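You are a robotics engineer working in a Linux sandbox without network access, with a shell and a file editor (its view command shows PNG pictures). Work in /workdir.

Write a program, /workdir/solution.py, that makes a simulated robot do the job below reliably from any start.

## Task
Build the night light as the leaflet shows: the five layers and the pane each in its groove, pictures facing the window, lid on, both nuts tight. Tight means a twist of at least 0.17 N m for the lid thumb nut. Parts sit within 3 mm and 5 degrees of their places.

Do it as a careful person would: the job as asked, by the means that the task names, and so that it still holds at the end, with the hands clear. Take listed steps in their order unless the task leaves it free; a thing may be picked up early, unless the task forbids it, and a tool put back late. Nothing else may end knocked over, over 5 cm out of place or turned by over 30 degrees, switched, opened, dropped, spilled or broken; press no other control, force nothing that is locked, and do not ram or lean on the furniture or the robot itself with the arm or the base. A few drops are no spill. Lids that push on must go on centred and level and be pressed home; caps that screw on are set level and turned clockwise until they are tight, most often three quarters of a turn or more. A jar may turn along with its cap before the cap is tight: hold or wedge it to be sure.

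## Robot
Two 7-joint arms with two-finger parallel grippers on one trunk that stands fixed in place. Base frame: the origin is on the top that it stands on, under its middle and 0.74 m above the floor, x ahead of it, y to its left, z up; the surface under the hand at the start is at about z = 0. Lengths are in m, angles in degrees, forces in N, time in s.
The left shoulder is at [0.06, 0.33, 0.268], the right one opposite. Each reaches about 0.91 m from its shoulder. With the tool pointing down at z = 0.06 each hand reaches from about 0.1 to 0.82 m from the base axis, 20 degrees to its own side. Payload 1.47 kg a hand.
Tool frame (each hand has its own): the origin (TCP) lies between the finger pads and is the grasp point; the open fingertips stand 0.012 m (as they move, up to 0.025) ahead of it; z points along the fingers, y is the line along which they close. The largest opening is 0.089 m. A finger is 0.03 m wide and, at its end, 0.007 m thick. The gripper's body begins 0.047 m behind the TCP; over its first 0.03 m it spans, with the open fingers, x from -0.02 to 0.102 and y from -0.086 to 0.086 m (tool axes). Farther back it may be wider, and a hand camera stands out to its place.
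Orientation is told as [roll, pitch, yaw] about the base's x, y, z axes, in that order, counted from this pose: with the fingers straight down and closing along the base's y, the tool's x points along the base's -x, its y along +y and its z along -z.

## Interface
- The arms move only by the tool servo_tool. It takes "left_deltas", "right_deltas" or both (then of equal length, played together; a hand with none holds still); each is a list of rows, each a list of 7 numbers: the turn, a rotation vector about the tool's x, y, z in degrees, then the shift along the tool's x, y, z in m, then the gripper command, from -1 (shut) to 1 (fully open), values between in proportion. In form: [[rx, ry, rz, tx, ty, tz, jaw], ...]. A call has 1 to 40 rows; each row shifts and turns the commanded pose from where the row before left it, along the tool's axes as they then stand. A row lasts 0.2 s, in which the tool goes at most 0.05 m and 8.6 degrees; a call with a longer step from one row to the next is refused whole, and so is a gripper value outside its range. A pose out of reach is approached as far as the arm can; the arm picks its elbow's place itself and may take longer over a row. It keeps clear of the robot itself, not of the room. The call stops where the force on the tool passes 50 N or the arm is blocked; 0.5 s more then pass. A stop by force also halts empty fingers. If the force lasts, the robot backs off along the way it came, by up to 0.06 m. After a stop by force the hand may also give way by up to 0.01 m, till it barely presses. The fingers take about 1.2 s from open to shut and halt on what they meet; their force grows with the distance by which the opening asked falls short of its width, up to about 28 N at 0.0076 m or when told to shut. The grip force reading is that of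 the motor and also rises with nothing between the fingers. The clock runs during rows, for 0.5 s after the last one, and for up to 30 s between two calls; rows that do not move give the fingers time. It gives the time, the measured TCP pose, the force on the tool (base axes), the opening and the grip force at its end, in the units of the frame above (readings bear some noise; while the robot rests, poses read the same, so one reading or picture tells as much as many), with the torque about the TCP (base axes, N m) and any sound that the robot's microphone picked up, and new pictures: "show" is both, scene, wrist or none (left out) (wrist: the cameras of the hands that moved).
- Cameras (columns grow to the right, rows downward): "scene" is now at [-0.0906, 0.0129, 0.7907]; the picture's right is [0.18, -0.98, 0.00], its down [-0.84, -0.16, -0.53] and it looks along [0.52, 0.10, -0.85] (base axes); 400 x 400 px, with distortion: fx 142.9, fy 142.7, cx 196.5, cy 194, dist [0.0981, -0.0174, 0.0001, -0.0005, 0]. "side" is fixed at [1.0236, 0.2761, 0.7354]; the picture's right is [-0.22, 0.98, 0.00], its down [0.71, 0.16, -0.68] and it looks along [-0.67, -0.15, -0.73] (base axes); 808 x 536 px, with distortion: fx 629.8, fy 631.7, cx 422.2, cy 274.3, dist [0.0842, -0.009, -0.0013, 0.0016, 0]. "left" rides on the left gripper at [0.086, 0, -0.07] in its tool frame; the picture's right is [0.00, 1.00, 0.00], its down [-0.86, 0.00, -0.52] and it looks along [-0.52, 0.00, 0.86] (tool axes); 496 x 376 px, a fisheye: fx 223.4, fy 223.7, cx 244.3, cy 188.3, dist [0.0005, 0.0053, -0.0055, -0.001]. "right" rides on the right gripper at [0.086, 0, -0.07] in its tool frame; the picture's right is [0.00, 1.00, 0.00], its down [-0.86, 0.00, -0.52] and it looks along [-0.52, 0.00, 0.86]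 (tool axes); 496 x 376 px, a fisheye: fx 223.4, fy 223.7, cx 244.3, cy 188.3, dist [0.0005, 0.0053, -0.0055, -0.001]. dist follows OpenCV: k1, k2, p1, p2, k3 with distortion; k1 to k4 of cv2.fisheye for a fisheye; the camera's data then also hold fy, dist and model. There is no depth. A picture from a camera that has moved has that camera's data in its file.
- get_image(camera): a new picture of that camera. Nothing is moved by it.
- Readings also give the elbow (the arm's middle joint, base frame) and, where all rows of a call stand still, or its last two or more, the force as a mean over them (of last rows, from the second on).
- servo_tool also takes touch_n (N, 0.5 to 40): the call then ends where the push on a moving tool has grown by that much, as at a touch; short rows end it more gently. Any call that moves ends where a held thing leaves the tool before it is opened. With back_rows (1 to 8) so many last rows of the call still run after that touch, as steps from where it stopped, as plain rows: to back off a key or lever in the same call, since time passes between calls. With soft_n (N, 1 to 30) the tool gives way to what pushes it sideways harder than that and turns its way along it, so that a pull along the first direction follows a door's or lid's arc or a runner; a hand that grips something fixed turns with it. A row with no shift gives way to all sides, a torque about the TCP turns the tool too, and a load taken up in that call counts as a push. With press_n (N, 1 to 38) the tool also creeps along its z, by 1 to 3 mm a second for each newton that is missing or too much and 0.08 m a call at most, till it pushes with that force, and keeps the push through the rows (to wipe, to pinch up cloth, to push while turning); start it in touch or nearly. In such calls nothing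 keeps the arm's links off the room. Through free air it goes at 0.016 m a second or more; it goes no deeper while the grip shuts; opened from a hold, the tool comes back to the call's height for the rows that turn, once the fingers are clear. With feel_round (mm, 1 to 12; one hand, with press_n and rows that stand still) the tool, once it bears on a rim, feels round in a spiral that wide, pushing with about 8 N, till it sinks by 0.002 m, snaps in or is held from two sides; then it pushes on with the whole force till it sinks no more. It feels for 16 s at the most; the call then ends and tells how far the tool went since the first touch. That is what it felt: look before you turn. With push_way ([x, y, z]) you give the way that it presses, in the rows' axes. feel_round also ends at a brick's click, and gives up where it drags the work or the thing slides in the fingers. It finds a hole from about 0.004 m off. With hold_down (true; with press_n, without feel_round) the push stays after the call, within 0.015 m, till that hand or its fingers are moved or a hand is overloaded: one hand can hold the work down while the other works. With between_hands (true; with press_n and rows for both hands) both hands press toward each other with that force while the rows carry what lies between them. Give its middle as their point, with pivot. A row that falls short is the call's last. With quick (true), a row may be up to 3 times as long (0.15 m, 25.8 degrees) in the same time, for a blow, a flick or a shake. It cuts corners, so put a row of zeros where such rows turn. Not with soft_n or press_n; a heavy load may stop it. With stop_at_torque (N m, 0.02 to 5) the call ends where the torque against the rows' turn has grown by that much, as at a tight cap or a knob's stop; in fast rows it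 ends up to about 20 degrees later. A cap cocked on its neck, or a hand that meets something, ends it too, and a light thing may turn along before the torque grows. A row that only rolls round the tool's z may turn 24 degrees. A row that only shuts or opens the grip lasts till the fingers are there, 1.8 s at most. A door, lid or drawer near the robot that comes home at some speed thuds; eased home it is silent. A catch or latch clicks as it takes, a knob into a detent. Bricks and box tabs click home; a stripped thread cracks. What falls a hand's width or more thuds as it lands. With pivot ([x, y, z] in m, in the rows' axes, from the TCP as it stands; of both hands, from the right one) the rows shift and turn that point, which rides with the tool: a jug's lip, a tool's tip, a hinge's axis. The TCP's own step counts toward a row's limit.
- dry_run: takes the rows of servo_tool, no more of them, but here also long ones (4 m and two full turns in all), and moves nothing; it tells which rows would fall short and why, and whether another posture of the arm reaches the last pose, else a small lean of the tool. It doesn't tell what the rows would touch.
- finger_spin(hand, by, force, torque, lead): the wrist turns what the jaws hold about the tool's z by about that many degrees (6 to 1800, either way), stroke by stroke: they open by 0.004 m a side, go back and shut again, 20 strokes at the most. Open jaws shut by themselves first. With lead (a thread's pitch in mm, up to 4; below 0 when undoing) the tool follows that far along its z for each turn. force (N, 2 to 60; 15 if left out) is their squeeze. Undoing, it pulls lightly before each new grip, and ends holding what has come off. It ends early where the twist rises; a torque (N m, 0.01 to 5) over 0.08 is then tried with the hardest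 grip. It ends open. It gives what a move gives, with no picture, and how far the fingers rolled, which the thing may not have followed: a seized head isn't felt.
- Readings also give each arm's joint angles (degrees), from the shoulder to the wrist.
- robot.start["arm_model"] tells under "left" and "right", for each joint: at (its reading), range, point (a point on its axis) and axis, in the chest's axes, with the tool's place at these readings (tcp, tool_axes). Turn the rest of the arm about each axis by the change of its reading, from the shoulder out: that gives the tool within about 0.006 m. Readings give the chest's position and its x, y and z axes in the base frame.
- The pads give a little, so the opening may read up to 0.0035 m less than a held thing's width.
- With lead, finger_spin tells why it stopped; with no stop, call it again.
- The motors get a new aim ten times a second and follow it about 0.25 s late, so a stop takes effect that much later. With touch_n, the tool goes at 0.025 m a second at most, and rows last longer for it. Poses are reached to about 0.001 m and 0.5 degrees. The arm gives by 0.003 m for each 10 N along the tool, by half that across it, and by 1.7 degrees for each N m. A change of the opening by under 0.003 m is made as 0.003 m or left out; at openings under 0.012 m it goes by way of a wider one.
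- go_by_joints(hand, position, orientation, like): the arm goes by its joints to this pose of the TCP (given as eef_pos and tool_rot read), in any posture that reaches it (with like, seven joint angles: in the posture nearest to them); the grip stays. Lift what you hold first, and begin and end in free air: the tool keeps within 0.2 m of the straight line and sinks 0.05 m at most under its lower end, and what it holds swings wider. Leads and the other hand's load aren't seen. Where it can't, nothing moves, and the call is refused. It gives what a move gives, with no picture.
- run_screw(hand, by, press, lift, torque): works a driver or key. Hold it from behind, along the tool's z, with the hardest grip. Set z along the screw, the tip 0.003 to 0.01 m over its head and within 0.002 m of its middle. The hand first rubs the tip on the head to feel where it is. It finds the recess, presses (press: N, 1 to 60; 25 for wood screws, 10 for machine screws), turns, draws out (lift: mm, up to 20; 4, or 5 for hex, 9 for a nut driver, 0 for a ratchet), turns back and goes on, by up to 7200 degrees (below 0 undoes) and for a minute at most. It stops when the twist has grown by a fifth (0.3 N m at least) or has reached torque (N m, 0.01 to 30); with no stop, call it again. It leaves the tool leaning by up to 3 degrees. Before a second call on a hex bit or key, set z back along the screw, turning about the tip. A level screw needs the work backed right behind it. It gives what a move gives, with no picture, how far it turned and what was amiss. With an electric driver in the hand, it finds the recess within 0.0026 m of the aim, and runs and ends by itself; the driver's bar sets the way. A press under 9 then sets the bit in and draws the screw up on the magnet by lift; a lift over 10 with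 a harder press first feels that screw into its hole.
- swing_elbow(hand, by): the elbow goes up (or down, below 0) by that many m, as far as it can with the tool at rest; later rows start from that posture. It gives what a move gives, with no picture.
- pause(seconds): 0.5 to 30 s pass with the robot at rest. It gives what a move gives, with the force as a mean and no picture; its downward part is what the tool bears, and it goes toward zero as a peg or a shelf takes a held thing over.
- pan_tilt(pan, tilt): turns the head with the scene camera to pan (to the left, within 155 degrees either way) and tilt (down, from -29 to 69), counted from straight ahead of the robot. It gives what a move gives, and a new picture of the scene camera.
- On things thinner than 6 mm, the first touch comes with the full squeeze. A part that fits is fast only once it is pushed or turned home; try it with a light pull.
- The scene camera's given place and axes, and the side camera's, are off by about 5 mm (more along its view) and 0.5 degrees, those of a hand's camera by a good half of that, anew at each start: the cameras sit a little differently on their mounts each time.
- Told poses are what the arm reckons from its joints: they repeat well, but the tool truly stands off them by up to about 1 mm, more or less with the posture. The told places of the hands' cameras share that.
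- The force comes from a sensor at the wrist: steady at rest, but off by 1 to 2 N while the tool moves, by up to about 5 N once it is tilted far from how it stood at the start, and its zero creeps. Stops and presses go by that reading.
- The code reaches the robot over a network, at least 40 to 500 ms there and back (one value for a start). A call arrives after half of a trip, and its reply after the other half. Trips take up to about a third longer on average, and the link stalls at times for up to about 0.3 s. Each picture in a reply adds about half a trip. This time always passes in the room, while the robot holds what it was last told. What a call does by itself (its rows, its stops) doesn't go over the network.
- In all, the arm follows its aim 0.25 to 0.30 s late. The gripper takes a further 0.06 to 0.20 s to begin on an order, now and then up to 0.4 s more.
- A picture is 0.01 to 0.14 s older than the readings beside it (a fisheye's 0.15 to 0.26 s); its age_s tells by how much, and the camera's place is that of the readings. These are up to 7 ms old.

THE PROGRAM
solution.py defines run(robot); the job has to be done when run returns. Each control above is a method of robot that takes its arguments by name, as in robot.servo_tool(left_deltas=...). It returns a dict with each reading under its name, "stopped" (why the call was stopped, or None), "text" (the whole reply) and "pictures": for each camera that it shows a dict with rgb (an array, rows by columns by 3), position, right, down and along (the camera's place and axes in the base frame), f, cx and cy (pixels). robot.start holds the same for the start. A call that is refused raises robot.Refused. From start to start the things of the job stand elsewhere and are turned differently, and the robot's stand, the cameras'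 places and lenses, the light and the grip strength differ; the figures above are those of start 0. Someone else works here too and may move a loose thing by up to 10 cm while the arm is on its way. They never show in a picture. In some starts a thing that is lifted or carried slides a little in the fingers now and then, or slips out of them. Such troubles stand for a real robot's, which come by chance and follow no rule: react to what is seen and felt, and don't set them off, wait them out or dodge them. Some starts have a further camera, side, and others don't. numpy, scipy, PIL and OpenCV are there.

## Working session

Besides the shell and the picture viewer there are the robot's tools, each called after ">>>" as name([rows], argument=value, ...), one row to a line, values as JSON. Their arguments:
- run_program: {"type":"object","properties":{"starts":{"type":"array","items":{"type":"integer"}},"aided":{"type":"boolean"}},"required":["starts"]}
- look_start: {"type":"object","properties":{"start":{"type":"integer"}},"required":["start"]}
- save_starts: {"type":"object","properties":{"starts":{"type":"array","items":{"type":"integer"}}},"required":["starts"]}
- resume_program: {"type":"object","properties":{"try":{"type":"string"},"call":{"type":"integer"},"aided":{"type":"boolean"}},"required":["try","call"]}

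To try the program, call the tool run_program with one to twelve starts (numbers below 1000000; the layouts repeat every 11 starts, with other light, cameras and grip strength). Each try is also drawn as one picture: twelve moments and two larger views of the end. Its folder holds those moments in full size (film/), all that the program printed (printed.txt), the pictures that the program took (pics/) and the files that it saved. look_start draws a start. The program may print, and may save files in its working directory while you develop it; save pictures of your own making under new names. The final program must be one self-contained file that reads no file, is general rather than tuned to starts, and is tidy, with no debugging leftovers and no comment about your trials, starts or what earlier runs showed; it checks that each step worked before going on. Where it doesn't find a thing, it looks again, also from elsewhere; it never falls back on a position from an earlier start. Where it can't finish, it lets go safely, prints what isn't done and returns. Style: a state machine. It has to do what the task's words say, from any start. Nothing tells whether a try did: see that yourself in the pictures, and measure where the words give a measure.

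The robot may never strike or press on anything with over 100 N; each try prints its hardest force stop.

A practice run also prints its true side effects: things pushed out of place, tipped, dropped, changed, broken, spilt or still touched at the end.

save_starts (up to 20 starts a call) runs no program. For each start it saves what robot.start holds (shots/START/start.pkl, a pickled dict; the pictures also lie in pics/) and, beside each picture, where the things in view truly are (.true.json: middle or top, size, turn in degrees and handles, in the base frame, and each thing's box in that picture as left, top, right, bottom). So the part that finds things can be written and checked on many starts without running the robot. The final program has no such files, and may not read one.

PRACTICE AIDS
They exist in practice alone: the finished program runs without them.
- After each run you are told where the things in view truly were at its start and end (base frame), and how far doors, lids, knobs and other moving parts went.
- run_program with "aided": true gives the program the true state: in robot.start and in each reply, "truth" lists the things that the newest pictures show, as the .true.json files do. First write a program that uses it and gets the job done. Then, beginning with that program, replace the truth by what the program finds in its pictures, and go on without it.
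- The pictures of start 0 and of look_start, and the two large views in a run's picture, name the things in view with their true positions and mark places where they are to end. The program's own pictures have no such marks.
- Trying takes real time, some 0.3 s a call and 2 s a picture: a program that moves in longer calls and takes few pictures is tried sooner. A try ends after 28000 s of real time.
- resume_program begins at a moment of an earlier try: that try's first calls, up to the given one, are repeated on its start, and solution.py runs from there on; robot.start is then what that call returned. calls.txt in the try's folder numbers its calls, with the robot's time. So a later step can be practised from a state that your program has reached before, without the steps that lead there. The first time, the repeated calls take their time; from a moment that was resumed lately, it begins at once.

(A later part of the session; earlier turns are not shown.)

```bash
cd /workdir; ls; ls src dev; cat mk.sh; cat src/a_geometry.py src/b_vision.py
```

```text
dev
log.txt
m_scene.png
m_side.png
mk.sh
pics
runs
shots
solution.py
src
start0
v1.png
v2.png
v3.png
dev:
ba.py
base.py
cam.py
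debug.py
e1.py
e10.py
e11.py
e12.py
e13.py
e14.py
e15.py
e16.py
e17.py
e18.py
e19.py
e2.py
e3.py
e4.py
e5.py
e6.py
e7.py
e8.py
e9.py
ed.py
m1.py
mont.py
mounts.pkl
p1.py
p2.py
p3.py
p4.py
p5.py
p6.py
r1.py
s1.py
src_019
src_027
t.py
t1.py
t10.py
t11.py
t12.py
t13.py
t14.py
t2.py
t3.py
t4.py
t5.py
t6.py
t7.py
t8.py
t9.py

src:
a_geometry.py
b_vision.py
c_things.py
d_arm.py
e_bench.py
f_steps.py
g_machine.py
#!/bin/sh
# mk.sh [extra dev files]: builds solution.py
cd /workdir; cat src/*.py "$@" > solution.py; python -c "import solution"
"""Builds the night light: six plates into the case, the lid on, both thumb nuts tight.

The left hand places the plates, the right hand the lid and the nuts. Every thing is found in the
hand cameras' pictures by fitting its edges, and is looked at again right before it is touched.
Lengths are in m and angles in degrees; a pose is a 4 x 4 matrix in the base frame.
"""
import copy
import itertools
import math
from dataclasses import dataclass
from enum import Enum, auto
from typing import Callable

import cv2
import numpy as np
from scipy.ndimage import gaussian_filter1d
from scipy.optimize import least_squares
from scipy.spatial.transform import Rotation

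# ---------------------------------------------------------------------------------------- poses

TOOL_DOWN = np.diag([-1.0, 1.0, -1.0, 1.0])


def shift(x=0.0, y=0.0, z=0.0):
    pose = np.eye(4)
    pose[:3, 3] = x, y, z
    return pose


def turn(x=0.0, y=0.0, z=0.0):
    """The pose turned by this rotation vector."""
    pose = np.eye(4)
    pose[:3, :3] = Rotation.from_rotvec([x, y, z], degrees=True).as_matrix()
    return pose


def level(place, yaw=0.0):
    return shift(*place) @ turn(z=yaw)


def down(place, yaw=0.0):
    """The tool pose with the fingers straight down."""
    return level(place, yaw) @ TOOL_DOWN


def nudge(pose, step):
    """The pose moved along its own axes by step = (x, y, z in mm, rotation vector)."""
    return pose @ shift(*np.asarray(step[:3]) / 1000) @ turn(*step[3:])


def inverse(pose):
    return np.linalg.inv(pose)


def apply(pose, points):
    return np.asarray(points, float) @ pose[:3, :3].T + pose[:3, 3]


def place_of(pose):
    return pose[:3, 3].copy()


def yaw_of(pose):
    """The yaw of a level thing or of a tool that points down."""
    return math.degrees(math.atan2(-pose[0, 1], pose[1, 1]))


def at_height(pose, z):
    return shift(z=z - pose[2, 3]) @ pose


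def upright(pose):
    return level(place_of(pose), yaw_of(pose))


def turned_like(pose, other):
    """The pose, or the pose turned half round, whichever is turned more like the other."""
    return pose if pose[:3, 1] @ other[:3, 1] > 0 else pose @ turn(z=180)


def distance(a, b):
    return float(np.linalg.norm(a[:3, 3] - b[:3, 3]))


def rotation_between(a, b):
    """The rotation vector, in a's axes, that turns a into b."""
    return Rotation.from_matrix(a[:3, :3].T @ b[:3, :3]).as_rotvec(degrees=True)


def angle(a, b):
    return float(np.linalg.norm(rotation_between(a, b)))


def wrap(degrees, period=360.0):
    return (degrees + period / 2) % period - period / 2


# --------------------------------------------------------------------------------------- vision

SHIFT_ONLY, LEVEL_ONLY = (1e3, 1e3, 0, 0, 0, 0), (1e3, 1e3, 0, 0, 0, 1e3)
ANY_PLACE, ANY_HEIGHT = (1e3, 1e3, 1e3, 0, 0, 0), (1e3, 1e3, 5, 0, 0, 1e3)


def green(rgb):
    return rgb[..., 1]


def whiteness(rgb):
    return rgb.min(axis=-1)


def chroma(hue):
    """A function that tells how far colours stand from grey toward this hue."""
    weights = np.cos(np.radians(hue - np.array([0, 120, 240]))).astype(np.float32)
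    return lambda rgb: rgb @ weights


def likeness(hue, saturation):
    """A function that is above zero only for colours near this hue and over this saturation."""
    along, across = chroma(hue), chroma(hue + 90)
    return lambda rgb: np.maximum(along(rgb) - 1.5 * abs(across(rgb)) - saturation * rgb.max(axis=-1), 0)


def fingertip(opening):
    """How far the fingertips stand ahead of the TCP."""
    return 0.0245 - 1.55 * opening ** 2


@dataclass
class Box:
    """A box between two corners in the frame of a pose."""
    pose: np.ndarray
    low: tuple
    high: tuple

    def holds(self, points):
        local = apply(inverse(self.pose), points)
        return np.all((local > self.low) & (local < self.high), axis=-1)

    def hides(self, eye, points):
        """Which points lie in it or behind it, seen from the eye."""
        eye, points = apply(inverse(self.pose), eye), apply(inverse(self.pose), points)
        a, b = ((corner - eye) / (points - eye + 1e-12) for corner in (self.low, self.high))
        enter, leave = np.minimum(a, b).max(axis=-1), np.maximum(a, b).min(axis=-1)
        return (enter < leave) & (enter < 1) & (leave > 0)


def gripper_boxes(tool, opening):
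    """Boxes that cover the gripper as its camera sees it."""
    half, tip = opening / 2, fingertip(opening) + 0.002
    boxes = [Box(tool, (-0.03, -0.1, -0.2), (0.03, 0.1, -0.045))]
    for side in (-1, 1):
        for depth, width, front in ((0.017, 0.009, tip), (0.009, 0.016, tip - 0.008),
                                    (0.017, 0.03, tip - 0.04), (0.017, 0.06, tip - 0.055)):
            low, high = sorted((side * (half - 0.001), side * (half + width)))
            boxes.append(Box(tool, (-depth, low, -0.06), (depth, high, front)))
    return boxes


class View:
    """A picture of a hand camera, with the poses of the camera and the tool at that time."""

    def __init__(self, picture, tool, blockers, mount):
        self.rgb = np.asarray(picture["rgb"], np.float32)
        self.focal = np.array([picture["f"], picture["fy"]])
        self.centre = np.array([picture["cx"], picture["cy"]])
        self.dist = picture["dist"]
        axes = np.array([picture["right"], picture["down"], picture["along"]]).T
        self.told = shift(*picture["position"])
        self.told[:3, :3] = Rotation.from_matrix(axes).as_matrix()
        self.tool = tool
        self.blockers = blockers
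        self.remount(mount)

    def remount(self, mount):
        """Applies the measured error of the camera's mount."""
        self.pose = nudge(self.told, mount)
        self.eye = place_of(self.pose)

    def past(self, *boxes):
        """The same picture, without what lies in or behind these boxes."""
        view = copy.copy(self)
        view.blockers = [*self.blockers, *boxes]
        return view

    def project(self, points):
        local = (np.asarray(points, float) - self.eye) @ self.pose[:3, :3]
        radius = np.hypot(local[..., 0], local[..., 1]) + 1e-12
        theta = np.arctan2(radius, local[..., 2])
        bent = theta * np.polyval([*self.dist[3::-1], 1.0], theta ** 2)
        return self.centre + self.focal * local[..., :2] * (bent / radius)[..., None]

    def sees(self, points):
        """Which points are in the picture and not behind a blocker."""
        pixels = self.project(points)
        size = np.array(self.rgb.shape[1::-1])
        seen = np.all((pixels > 4) & (pixels < size - 5), axis=-1)
        seen &= np.linalg.norm(pixels - self.centre, axis=-1) < size[0] / 2 - 12
        for box in self.blockers:
            seen &= ~box.hides(self.eye, points)
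        return seen

    def pick(self, pixels):
        """The colours at these pixel positions."""
        flat = np.asarray(pixels, np.float32).reshape(-1, pixels.shape[-2], 2)
        colours = cv2.remap(self.rgb, flat, None, cv2.INTER_CUBIC, borderMode=cv2.BORDER_REPLICATE)
        return colours.reshape(*pixels.shape[:-1], 3)

    def colours(self, points):
        return self.pick(self.project(points))


@dataclass
class Edges:
    """Points on a thing's edges, in its own frame. Across each, along `rise`, the thing's tint
    grows. An edge shows from in front of its `face`, and only from behind its `side`, if any."""
    point: np.ndarray
    along: np.ndarray
    rise: np.ndarray
    face: np.ndarray
    side: np.ndarray

    def __add__(self, other):
        return Edges(*(np.vstack(pair) for pair in zip(vars(self).values(), vars(other).values())))

    def __getitem__(self, chosen):
        return Edges(*(values[chosen] for values in vars(self).values()))

    def moved(self, pose):
        point, *directions = vars(self).values()
        return Edges(apply(pose, point), *(values @ pose[:3, :3].T for values in directions))

    def shown(self, view):
        to_eye = view.eye - self.point
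        facing = (np.sum(to_eye * self.face, axis=1) > 0) & (np.sum(to_eye * self.side, axis=1) <= 0)
        return facing & view.sees(self.point)


def flat_edges(points, outward, bright, solid):
    """Edges round a level face that is brighter or darker than what surrounds it. The sides of a
    solid look like its face, so its edges show only as its silhouette."""
    points, outward = np.array(points, float), np.array(outward, float)
    up = np.tile((0.0, 0.0, 1.0), (len(points), 1))
    return Edges(points, np.cross(outward, up), -outward if bright else outward, up, outward * solid)


def rectangle(centre, size, spacing, bright=True, solid=True, margin=0.002):
    points, outward = [], []
    for axis in (0, 1):
        reach = max(size[1 - axis] / 2 - margin, 0)
        for offset in np.linspace(-reach, reach, max(2, round(2 * reach / spacing) + 1)):
            for sign in (-1, 1):
                normal = sign * np.eye(3)[axis]
                points.append(centre + normal * size[axis] / 2 + offset * np.eye(3)[1 - axis])
                outward.append(normal)
    return flat_edges(points, outward, bright, solid)


def circle(centre, diameter, count, bright=True, solid=False):
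    angles = np.linspace(0, 2 * math.pi, count, endpoint=False)
    outward = np.stack([np.cos(angles), np.sin(angles), 0 * angles], axis=1)
    return flat_edges(centre + outward * diameter / 2, outward, bright, solid)


def cylinder(top, bottom, diameter, count):
    """The silhouette of an upright cylinder between two heights, seen from above."""
    foot = circle((0, 0, bottom), diameter, count)
    foot.face = -foot.rise
    return circle((0, 0, top), diameter, count, solid=True) + foot


def find_edges(view, edges, tint, reach):
    """Searches across each edge, up to `reach` pixels. Returns which edges are in view, which of
    all were found, and for each the pixel found and the direction across."""
    pixels = view.project(edges.point)
    along = view.project(edges.point + 1e-4 * edges.along) - pixels
    along /= np.linalg.norm(along, axis=1, keepdims=True) + 1e-12
    across = along[:, ::-1] * (-1, 1)
    rise = view.project(edges.point + 1e-4 * edges.rise) - pixels
    across *= np.sign(np.sum(rise * across, axis=1, keepdims=True))
    steps = np.arange(-reach - 1, reach + 1.01, 0.25)
    line = pixels[:, None] + steps[:, None] * across[:, None]
    colours = sum(view.pick(line + k * along[:, None]) for k in (-0.8, 0, 0.8)) / 3
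    slope = 4 * gaussian_filter1d(tint(colours), 2, axis=1, order=1, mode="nearest")
    best = np.argmax(slope[:, 4:-4], axis=1) + 4
    before, peak, after = (slope[np.arange(len(best)), best + k] for k in (-1, 0, 1))
    offset = steps[best] + np.clip((before - after) / (before - 2 * peak + after - 1e-9), -2, 2) / 8
    seen = edges.shown(view)
    found = seen & (peak >= before) & (peak >= after) & (peak > 4)
    return seen, found, pixels + offset[:, None] * across, across


def fit(views, edges, tint, pose, freedom=LEVEL_ONLY, reaches=(3, 2, 1.5), mount=None, seeds=None):
    """Moves the pose until the edges lie on those in the pictures. `freedom` is how far it may be
    off along each of its axes (mm, degrees). A given `mount` is refined as well, in place, starting
    from `seeds`, the poses that the pictures give one by one.
    Returns the pose and the share of the visible edges that the worst picture bears out."""
    spread = np.r_[freedom, np.zeros(6) if mount is None else (5, 5, 5, 0.5, 0.5, 0.5)]
    free = spread > 0
    steps = np.r_[np.zeros(6), np.zeros(6) if mount is None else mount]

    def misses(values):
        steps[free] = values
        points = apply(nudge(pose, steps[:6]), edges.point)
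        result = []
        for view, (_, found, pixels, across) in zip(views, finds):
            if mount is not None:
                view.remount(steps[6:])
            result.append(np.sum((view.project(points) - pixels) * across, axis=1)[found])
        return result

    def residuals(values):
        return np.concatenate([*misses(values), 0.3 * values / spread[free]])

    for reach in reaches:
        finds = [find_edges(view, edges.moved(seed), tint, reach)
                 for view, seed in zip(views, seeds or [nudge(pose, steps[:6])] * len(views))]
        best = least_squares(residuals, steps[free], loss="soft_l1" if seeds else "cauchy",
                             f_scale=reach / 4, max_nfev=40).x
        support = min(np.sum(np.abs(miss) < 0.8) / max(find[0].sum(), 12)
                      for miss, find in zip(misses(best), finds))
        seeds = None
    if mount is not None:
        mount[:] = steps[6:]
    return nudge(pose, steps[:6]), support


def search(view, edges, tint, guess, radius, yaws, cell=0.0015):
    """The level pose within `radius` of the guess, turned by one of `yaws`, whose edges match the
    picture best."""
    size = np.linalg.norm(edges.point[:, :2], axis=1).max() + 3 * cell
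    pad, span = math.ceil(size / cell), math.ceil(radius / cell)
    steps = np.arange(-span - pad, span + pad + 1) * cell
    xs, ys = np.meshgrid(steps, steps)
    layers = []
    for height in np.unique(edges.point[:, 2]):
        points = apply(guess, np.dstack([xs, ys, np.full_like(xs, height)]))
        image = cv2.GaussianBlur(np.ascontiguousarray(tint(view.colours(points))), (0, 0), 0.8)
        slope = np.dstack([cv2.Sobel(image, -1, 1, 0), cv2.Sobel(image, -1, 0, 1)]) / 8
        slope *= view.sees(points)[..., None] / (np.linalg.norm(slope, axis=2, keepdims=True) + 6)
        layers.append((slope, edges[edges.point[:, 2] == height]))
    best_score, best = -np.inf, guess
    for yaw in yaws:
        score = np.zeros((2 * span + 1, 2 * span + 1), np.float32)
        for slope, layer in layers:
            turned = layer.moved(turn(z=yaw))
            columns, rows = (np.round(turned.point[:, :2] / cell).astype(int) + pad).T
            kernel = np.zeros((2 * pad + 1, 2 * pad + 1, 2), np.float32)
            np.add.at(kernel, (rows, columns), turned.rise[:, :2])
            score += cv2.matchTemplate(slope, kernel, cv2.TM_CCORR)
        _, top, _, (column, row) = cv2.minMaxLoc(score)
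        if top > best_score:
            best_score = top
            best = guess @ level(((column - span) * cell, (row - span) * cell, 0), yaw)
    return best
```

```bash
cd /workdir; cat src/c_things.py src/d_arm.py
```

```text
# --------------------------------------------------------------------------------------- things

CASE_LENGTH, CASE_WIDTH, CASE_HEIGHT = 0.176, 0.112, 0.112
GROOVE_PITCH, GROOVE_TOP = 0.015, 0.111
STUD_OFFSET, STUD_TOP = 0.0815, 0.132
PLATE_LENGTH, PLATE_THICKNESS, PLATE_HEIGHT, RACK_TOP = 0.146, 0.003, 0.099, 0.103
LID_THICKNESS, LID_REST = 0.008, 0.016
LAMP_LENGTH, LAMP_WIDTH, LAMP_TOP = 0.060, 0.034, 0.028
NUT_DIAMETER, NUT_HEAD, NUT_HEIGHT, BOARD_TOP = 0.024, 0.0085, 0.013, 0.006
HALF_TURN = np.arange(-90, 90, 2.0)


@dataclass
class Thing:
    """What a thing looks like. Its `outline` in the `coarse` tint picks it out from the others,
    its `edges` in the `fine` tint give its exact pose."""
    name: str
    outline: Edges
    coarse: Callable
    edges: Edges
    fine: Callable
    freedom: tuple
    least_support: float

    def refine(self, views, guess, freedom=None, reaches=(3, 2, 1.5), strictness=1.0):
        """Its pose, if it is within a few pixels of the guess, else None."""
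        pose, support = fit(views, self.edges, self.fine, guess, freedom or self.freedom, reaches)
        return pose if support >= strictness * self.least_support else None

    def find(self, view, guess, radius, yaws=HALF_TURN, strictness=1.0):
        """Its pose, if it is within `radius` of the guess and about as high, else None."""
        rough = search(view, self.outline, self.coarse, guess, radius, yaws)
        return self.refine([view], rough, None, (5, 3, 2, 1.5), strictness)


def make_case():
    """The origin is under its middle; +y is the window's side."""
    edges = rectangle((0, 0, CASE_HEIGHT), (CASE_LENGTH, CASE_WIDTH), 0.008, bright=False)
    for end in (-1, 1):
        for rib in range(-3, 4):
            centre = (end * 0.07135, rib * GROOVE_PITCH, CASE_HEIGHT)
            edges += rectangle(centre, (0.0061, 0.0074), 1, solid=False)
    return Thing("case", edges, green, edges, green, ANY_HEIGHT, 0.5)


def make_plate(name, coarse, fine, size):
    """The origin is in the middle of its top edge. `size` is how large its coloured part looks."""
    length, thickness, depth = size
    top = rectangle((0, 0, 0), (length, thickness), 0.006)
    tips = top[np.repeat(np.flatnonzero(top.rise[:, 0]), 4)]  # these tell it from other lines
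    end = rectangle((0, 0, 0), (depth, thickness), 0.008).moved(shift(length / 2, 0, -depth / 2) @ turn(y=90))
    return Thing(name, top, coarse, top + tips + end + end.moved(turn(z=180)), fine, LEVEL_ONLY, 0.7)


def make_layer(name, hue, saturation):
    return make_plate(name + " layer", likeness(hue, saturation), chroma(hue), (0.147, 0.0034, PLATE_HEIGHT))


def make_lid():
    """The origin is in the middle of its underside."""
    edges = (rectangle((0, 0, LID_THICKNESS), (CASE_LENGTH, CASE_WIDTH), 0.01, bright=False)
             + rectangle((0, 0, LAMP_TOP), (LAMP_LENGTH, LAMP_WIDTH), 0.004, margin=0.005)
             + circle((0, 0, LAMP_TOP + 0.001), 0.01, 12, bright=False))
    return Thing("lid", edges, green, edges, green, ANY_HEIGHT, 0.6)


def make_stud():
    """The origin is in the middle of its tip."""
    edges = cylinder(-0.002, -0.012, 0.0058, 16)
    return Thing("stud", edges[:16], BRASS, edges, chroma(48), SHIFT_ONLY, 0.6)


def make_nut():
    """The origin is in the middle of its head's top."""
    head = cylinder(0, -NUT_HEAD, NUT_DIAMETER, 32)
    return Thing("nut", head[:32], BRASS, head, chroma(48), SHIFT_ONLY, 0.5)


BRASS = likeness(43, 0.4)
NUT_HOLE = circle((0, 0, 0), 0.0062, 16, bright=False)
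CASE, LID, STUD, NUT = make_case(), make_lid(), make_stud(), make_nut()
PLATES = [make_layer("sky", 229, 0.2), make_layer("mountain", 275, 0.15), make_layer("forest", 180, 0.25),
          make_layer("cottage", 24, 0.42), make_layer("meadow", 109, 0.2),
          make_plate("pane", whiteness, whiteness, (0.145, 0.0037, 0.01))]


def window_forward(view, case):
    """The case's pose with +y toward the long wall that looks least like its rim."""
    def shade(points):
        colours = view.colours(apply(case, np.reshape(points, (1, -1, 3))))[0]
        return np.median(colours / colours.sum(axis=1, keepdims=True), axis=0)

    rim = shade([(x, y, CASE_HEIGHT) for x in (-STUD_OFFSET, STUD_OFFSET) for y in (-0.04, -0.02, 0.02, 0.04)])
    walls = [shade([(x, side * 0.052, z) for x in (-0.04, -0.02, 0, 0.02, 0.04) for z in (0.05, 0.06, 0.07, 0.08)])
             for side in (1, -1)]
    front, back = (np.linalg.norm(wall - rim) for wall in walls)
    return case if front > back else case @ turn(z=180)


# ----------------------------------------------------------------------------------------- arms

FULL_OPENING, CAMERA_OFFSET = 0.0887, 0.086
FAST, GENTLE, SLOW = 0.04, 0.01, 0.003  # m in a row
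ROW_TURN, MOST_ROWS = 7.5, 40
TOUCH = 3.5  # N
CLEAR_HEIGHT = 0.18
SHOULDER_ROOM = 0.2
LEFT_SHOULDER = np.array([0.06, 0.33])
OTHER = {"left": "right", "right": "left"}
# Where each hand waits, well above the leaflet: its place, its yaw and the arm's usual joint angles.
PARKING = {"left": ((0.5, 0.42, 0.42), 180, (20, -10, -30, 100, -5, 90, 0)),
           "right": ((0.42, -0.33, 0.42), -90, (-20, -20, 20, 100, 5, 95, -90))}


class Trouble(Exception):
    """A step didn't work."""


class OutOfReach(Trouble):
    """This arm can't get there."""


class CaseLost(Trouble):
    """The case has to be looked for anew."""


class Missing(Trouble):
    """The part isn't in its place and has to be fetched again."""


def overhead(place, yaw, height, beyond=0.0):
    """The tool pose at this height whose camera is above the place, or so far beyond it."""
    return down((*place[:2], height), yaw) @ shift(beyond - CAMERA_OFFSET)


def aloft(pose, height):
    """The pose at this height, moved out from the left shoulder if it is too near it."""
    away = pose[:2, 3] - LEFT_SHOULDER
    push = away * max(SHOULDER_ROOM / np.linalg.norm(away) - 1, 0)
    return shift(*push) @ at_height(pose, height)


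class Arm:
    """One arm with its gripper and camera. `pose` is measured, `aim` is what was last commanded."""

    def __init__(self, robot, side):
        self.robot, self.side = robot, side
        self.sign = 1 if side == "left" else -1
        self.middle_yaw = 140 if side == "left" else -120  # the wrist turns half round each way
        self.mount = None
        self.opening = FULL_OPENING
        self.load = None  # a box round what it holds, in the tool's frame
        self.read(robot.start)
        self.aim = self.pose

    def read(self, reply):
        self.pose = shift(*reply[self.side + "_eef_pos"])
        self.pose[:3, :3] = Rotation.from_euler("xyz", reply[self.side + "_tool_rot"], True).as_matrix()
        self.pose = self.pose @ TOOL_DOWN
        self.width = reply[self.side + "_grip_width"]
        self.twist = reply[self.side + "_torque"][2]
        self.stopped = reply.get("stopped")

    @property
    def height(self):
        return self.pose[2, 3]

    def row(self, *step):
        return [*map(float, step or [0] * 6), float(np.clip(2 * self.opening / FULL_OPENING - 1, -1, 1))]

    def coordinates(self, pose):
        """Place, yaw, roll and pitch, with the yaw counted so that the wrist passes no stop."""
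        yaw, *tilt = Rotation.from_matrix((pose @ TOOL_DOWN)[:3, :3]).as_euler("ZXY", degrees=True)
        return np.r_[place_of(pose), self.middle_yaw + wrap(yaw - self.middle_yaw), tilt]

    def between(self, start, goal, fraction):
        values = (1 - fraction) * self.coordinates(start) + fraction * self.coordinates(goal)
        pose = shift(*values[:3])
        pose[:3, :3] = Rotation.from_euler("ZXY", values[3:], degrees=True).as_matrix()
        return pose @ TOOL_DOWN

    def rows(self, start, goal, step, turn_step=ROW_TURN):
        change = self.coordinates(goal) - self.coordinates(start)
        count = math.ceil(max(np.linalg.norm(change[:3]) / step, np.linalg.norm(change[3:]) / turn_step, 1))
        poses = [self.between(start, goal, k / count) for k in range(count + 1)]
        return [self.row(*rotation_between(a, b), *place_of(inverse(a) @ b))
                for a, b in zip(poses, poses[1:])]

    def reaches(self, goal, *further):
        """Whether the arm can travel to the goal and go on straight to the further poses."""
        poses = [self.aim, *self.route(goal), *further]
        rows = [row for a, b in zip(poses, poses[1:]) for row in self.rows(a, b, 0.1, 30)]
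        return "fall short" not in self.robot.dry_run(**{self.side + "_deltas": rows})["text"]

    def play(self, rows, **options):
        for first in range(0, len(rows), MOST_ROWS):
            part = rows[first:first + MOST_ROWS]
            self.read(self.robot.servo_tool(**{self.side + "_deltas": part}, **options))
            for row in part:
                self.aim = self.aim @ shift(*row[3:6]) @ turn(*row[:3])
            if self.stopped:
                self.aim = self.pose
                break
        if self.load is not None and (self.width < 0.001 or "left the tool" in (self.stopped or "")):
            self.load = None
            raise Trouble("it slipped out of the fingers")

    def move(self, goal, step=FAST):
        self.play(self.rows(self.aim, goal, step))
        if self.stopped:
            raise Trouble(f"the {self.side} hand met something")
        if distance(self.pose, goal) > 0.005 or angle(self.pose, goal) > 3:
            self.aim = self.pose
            raise OutOfReach(f"the {self.side} hand didn't get where it should")

    def route(self, goal, height=CLEAR_HEIGHT):
        """The poses on the way to the goal: up to this height at least, across, and down."""
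        up = [aloft(self.aim, height)] if self.aim[2, 3] < height - 0.002 else []
        across = [aloft(goal, max(height, goal[2, 3]))]
        return up + across + ([goal] if distance(across[0], goal) > 1e-4 else [])

    def travel(self, goal, height=CLEAR_HEIGHT, step=FAST):
        for pose in self.route(goal, height):
            self.move(pose, step)

    def park(self):
        """Goes up and aside. Going by the joints brings the arm back to its usual posture."""
        place, yaw, joints = PARKING[self.side]
        self.play(self.rows(self.aim, aloft(self.aim, place[2]), FAST))
        try:
            self.read(self.robot.go_by_joints(hand=self.side, position=list(place), orientation=[0, 0, yaw],
                                              like=list(joints)))
            self.aim = self.pose
        except self.robot.Refused:
            self.move(down(place, yaw))

    def feel_toward(self, goal, step=SLOW):
        """Goes toward the goal until it is there or has twice felt a touch at the same place.
        Tells whether it got there."""
        touched_at = None
        while True:
            self.play(self.rows(self.aim, goal, step), touch_n=TOUCH)
            if not self.stopped:
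                return distance(self.pose, goal) < 0.004
            if touched_at is not None and distance(touched_at, goal) - distance(self.pose, goal) < 0.001:
                return False
            touched_at = self.pose

    def ease_down(self, depth):
        """Goes down while giving way sideways, so that a slope can guide what it holds."""
        rows = self.rows(self.pose, shift(z=-depth) @ self.pose, 0.0005)
        self.play(rows + [self.row()] * 3, soft_n=1.5, touch_n=12)
        self.aim = self.pose

    def settle(self, goal, points, tolerance=0.0004):
        """Corrects the pose until these points, in the tool's frame, are above their goals.
        Between corrections a small shake frees the joints."""
        shake = []
        for _ in range(8):
            self.play(shake + self.rows(self.aim, goal, GENTLE) + [self.row()] * 2)
            self.aim = self.between(self.aim, self.pose, 0.6)
            if np.abs(apply(self.pose, points) - apply(goal, points))[:, :2].max() < tolerance:
                return
            shake = [self.row(0.5, 0.5, 0.5, 0, 0, -0.002), self.row(-0.5, -0.5, -0.5, 0, 0, 0.002)]

    def open(self, opening):
        self.opening, self.load = opening, None
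        self.play([self.row()])

    def grasp(self, width, load):
        """Shuts the fingers and makes sure that they hold something of this width."""
        opening = self.opening
        self.open(0.0)
        if not max(width - 0.004, 0.0012) < self.width < width + 0.002:
            self.open(opening)
            raise Trouble("the fingers didn't get hold of it")
        self.load = load

    def spin(self, degrees, torque, lead):
        """Turns what is between the fingers. Tells whether the twist rose to this torque."""
        self.read(self.robot.finger_spin(hand=self.side, by=degrees, force=15, torque=torque, lead=lead))
        self.aim, self.opening = self.pose, self.width
        return "twist" in (self.stopped or "")

    def look(self):
        self.play([self.row()] * 2)
        picture = self.robot.get_image(camera=self.side)["pictures"][self.side]
        mount = np.zeros(6) if self.mount is None else self.mount
        return View(picture, self.pose, gripper_boxes(self.pose, self.width), mount)
```

```bash
cd /workdir; cat src/e_bench.py
```

```text
# ---------------------------------------------------------------------------------------- bench

LEAFLET_SIDE = Box(np.eye(4), (-1, -1, -1), (1, -0.01, 1))  # no part is looked for or fetched here
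OVER_THE_WORK = (0.42, 0.15, 0.34)  # a hand comes in by this place, higher than the leaflet
# Where a hand looks round from: its place, and how far it is turned toward its own side.
VANTAGES = [(OVER_THE_WORK, 90), ((0.6, 0.13, 0.26), 180), ((0.3, 0.15, 0.3), 180),
            ((0.45, 0.28, 0.26), 0), ((0.3, 0.12, 0.24), 45)]
# Further views of the case that tell how a camera sits: its place over the case, and the turn.
MOUNT_VIEWS = [((0.05, 0.07, 0.22), 180), ((0.05, -0.07, 0.22), 180), ((0.03, 0.0, 0.28), 135),
               ((-0.05, 0.0, 0.22), 90), ((0.05, 0.0, 0.22), 90), ((-0.04, 0.0, 0.22), 0)]
SMALL_TURNS = np.arange(-30, 31, 2.0)
MOVED_BY = 0.12  # how far from where it was last seen a thing is looked for first


class Bench:
    """What all steps share: the arms, the pictures of the table and the pose of the case."""

    def __init__(self, robot):
        self.arms = {side: Arm(robot, side) for side in PARKING}
        self.arm = None  # the one at work
        self.overviews = []
        self.close_view = None
        self.case = None
        self.lid_on = False
        self.plates_front = None  # a pose with +y toward where the plates' pictures face

    def use(self, side):
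        """Makes room for this arm and has it ready, with its camera's mount measured."""
        arm = self.arms[side]
        if self.arm is not arm:
            self.arms[OTHER[side]].park()
            arm.park()
            self.arm = arm
            arm.move(down(OVER_THE_WORK, arm.sign * 90))
        if arm.mount is None:
            self.measure_mount()
        return arm

    def look_round(self):
        """Yields new pictures of the table from one vantage after another."""
        self.overviews = []
        for place, yaw in VANTAGES:
            vantage = down(place, self.arm.sign * yaw)
            if self.arm.reaches(vantage):
                self.arm.travel(vantage)
                self.overviews.append(self.arm.look())
                yield self.overviews[-1]

    def case_box(self, margin=0.005):
        x, y = CASE_LENGTH / 2 + margin, CASE_WIDTH / 2 + margin
        return Box(self.case, (-x, -y, -1), (x, y, CASE_HEIGHT + LAMP_TOP))

    def sightings(self, thing, height, last_seen, yaws=HALF_TURN, hidden=()):
        """Yields poses that a thing may have: the last known one, those in the pictures at hand,
        then those in new pictures."""
        if last_seen is not None:
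            yield last_seen
        at_hand = [view for view in (self.close_view, *self.overviews) if view is not None]
        for view in itertools.chain(at_hand, self.look_round()):
            middle = level((*view.tool[:2, 3], height))
            pose = thing.find(view.past(LEAFLET_SIDE, *hidden), middle, 0.27, yaws, strictness=0.6)
            if pose is not None:
                yield pose

    def close_in(self, thing, pose, viewpoint, yaws):
        """Takes the camera to its viewpoint for a thing that was seen at this pose, until the thing
        is found where it is expected. Returns its pose, or None."""
        goal = viewpoint(pose)
        for _ in range(4):
            if goal is None or LEAFLET_SIDE.holds(place_of(pose)) or not self.arm.reaches(goal):
                break
            self.arm.travel(goal)
            view = self.arm.look()
            pose = thing.find(view, upright(pose), MOVED_BY, yaws)
            if pose is None:
                break
            goal = viewpoint(pose)
            if goal is not None and distance(goal, view.tool) < 0.008 and angle(goal, view.tool) < 3:
                self.close_view = view
                return pose
        return None

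    def locate(self, thing, sightings, viewpoint, yaws=SMALL_TURNS):
        """The first of the sightings that a close look bears out."""
        for sighting in sightings:
            pose = self.close_in(thing, sighting, viewpoint, yaws)
            if pose is not None:
                return pose
        raise OutOfReach(f"the {self.arm.side} hand finds no {thing.name} within its reach")

    def case_top(self):
        """What shows of the case from above, and how high that thing's origin is."""
        return (LID, CASE_HEIGHT) if self.lid_on else (CASE, 0.0)

    def sight_case(self, view):
        """Updates the pose of the case from this picture. Tells whether it stood as expected."""
        thing, height = self.case_top()
        if self.arm.load is not None:
            view = view.past(Box(view.tool, *self.arm.load))
        expected = at_height(self.case, height)
        pose = thing.refine([view], expected)
        if pose is None:
            pose = thing.find(view, expected, MOVED_BY, SMALL_TURNS)
        if pose is None:
            raise CaseLost("the case isn't where it was")
        self.case = at_height(pose, 0.0)
        return distance(pose, expected) < 0.005 and angle(pose, expected) < 3

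    def locate_case(self):
        """Finds the case, and returns the pose of its top as the close view shows it."""
        thing, height = self.case_top()
        last_seen = None if self.case is None else at_height(self.case, height)
        seen = self.locate(thing, self.sightings(thing, height, last_seen),
                           lambda pose: overhead(place_of(pose), 180, 0.22, 0.04))
        seen = window_forward(self.close_view, seen) if self.case is None else turned_like(seen, self.case)
        self.case = at_height(seen, 0.0)
        return seen

    def measure_mount(self):
        """Measures how the camera truly sits on the hand, from several views of the case."""
        arm = self.arm
        arm.open(FULL_OPENING)
        thing, height = self.case_top()
        seeds, views = [self.locate_case()], [self.close_view]
        for (x, y, z), yaw in MOUNT_VIEWS:
            vantage = overhead(place_of(self.case) + (x, y, 0), arm.sign * yaw, z)
            if arm.reaches(vantage):
                arm.travel(vantage)
                view = arm.look()
                seed = thing.find(view, seeds[0], 0.02, np.arange(-4, 5))
                if seed is not None:
                    seeds.append(seed)
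                    views.append(view)
        if len(views) < 5:
            raise Trouble("the case doesn't show from all sides")
        mount = np.zeros(6)
        pose, support = fit(views, thing.edges, thing.fine, at_height(self.case, height),
                            LEVEL_ONLY, (2, 2, 1.5), mount, seeds)
        if support < thing.least_support:
            raise Trouble("the pictures of the case don't agree")
        arm.mount, self.case = mount, at_height(pose, 0.0)

    def clears_case(self, pose):
        """Whether the gripper and its camera stay off the case at this tool pose."""
        xs, ys = np.meshgrid(np.linspace(-0.03, 0.102, 12), np.linspace(-1, 1, 9))
        body = np.dstack([xs, ys * np.where(xs < 0.04, 0.075, 0.035), np.full_like(xs, -0.047)])
        fingers = [(x, y, 0.02) for x in (-0.015, 0.015) for y in (-0.04, 0, 0.04)]
        return not self.case_box().holds(apply(pose, np.vstack([body.reshape(-1, 3), fingers]))).any()
```

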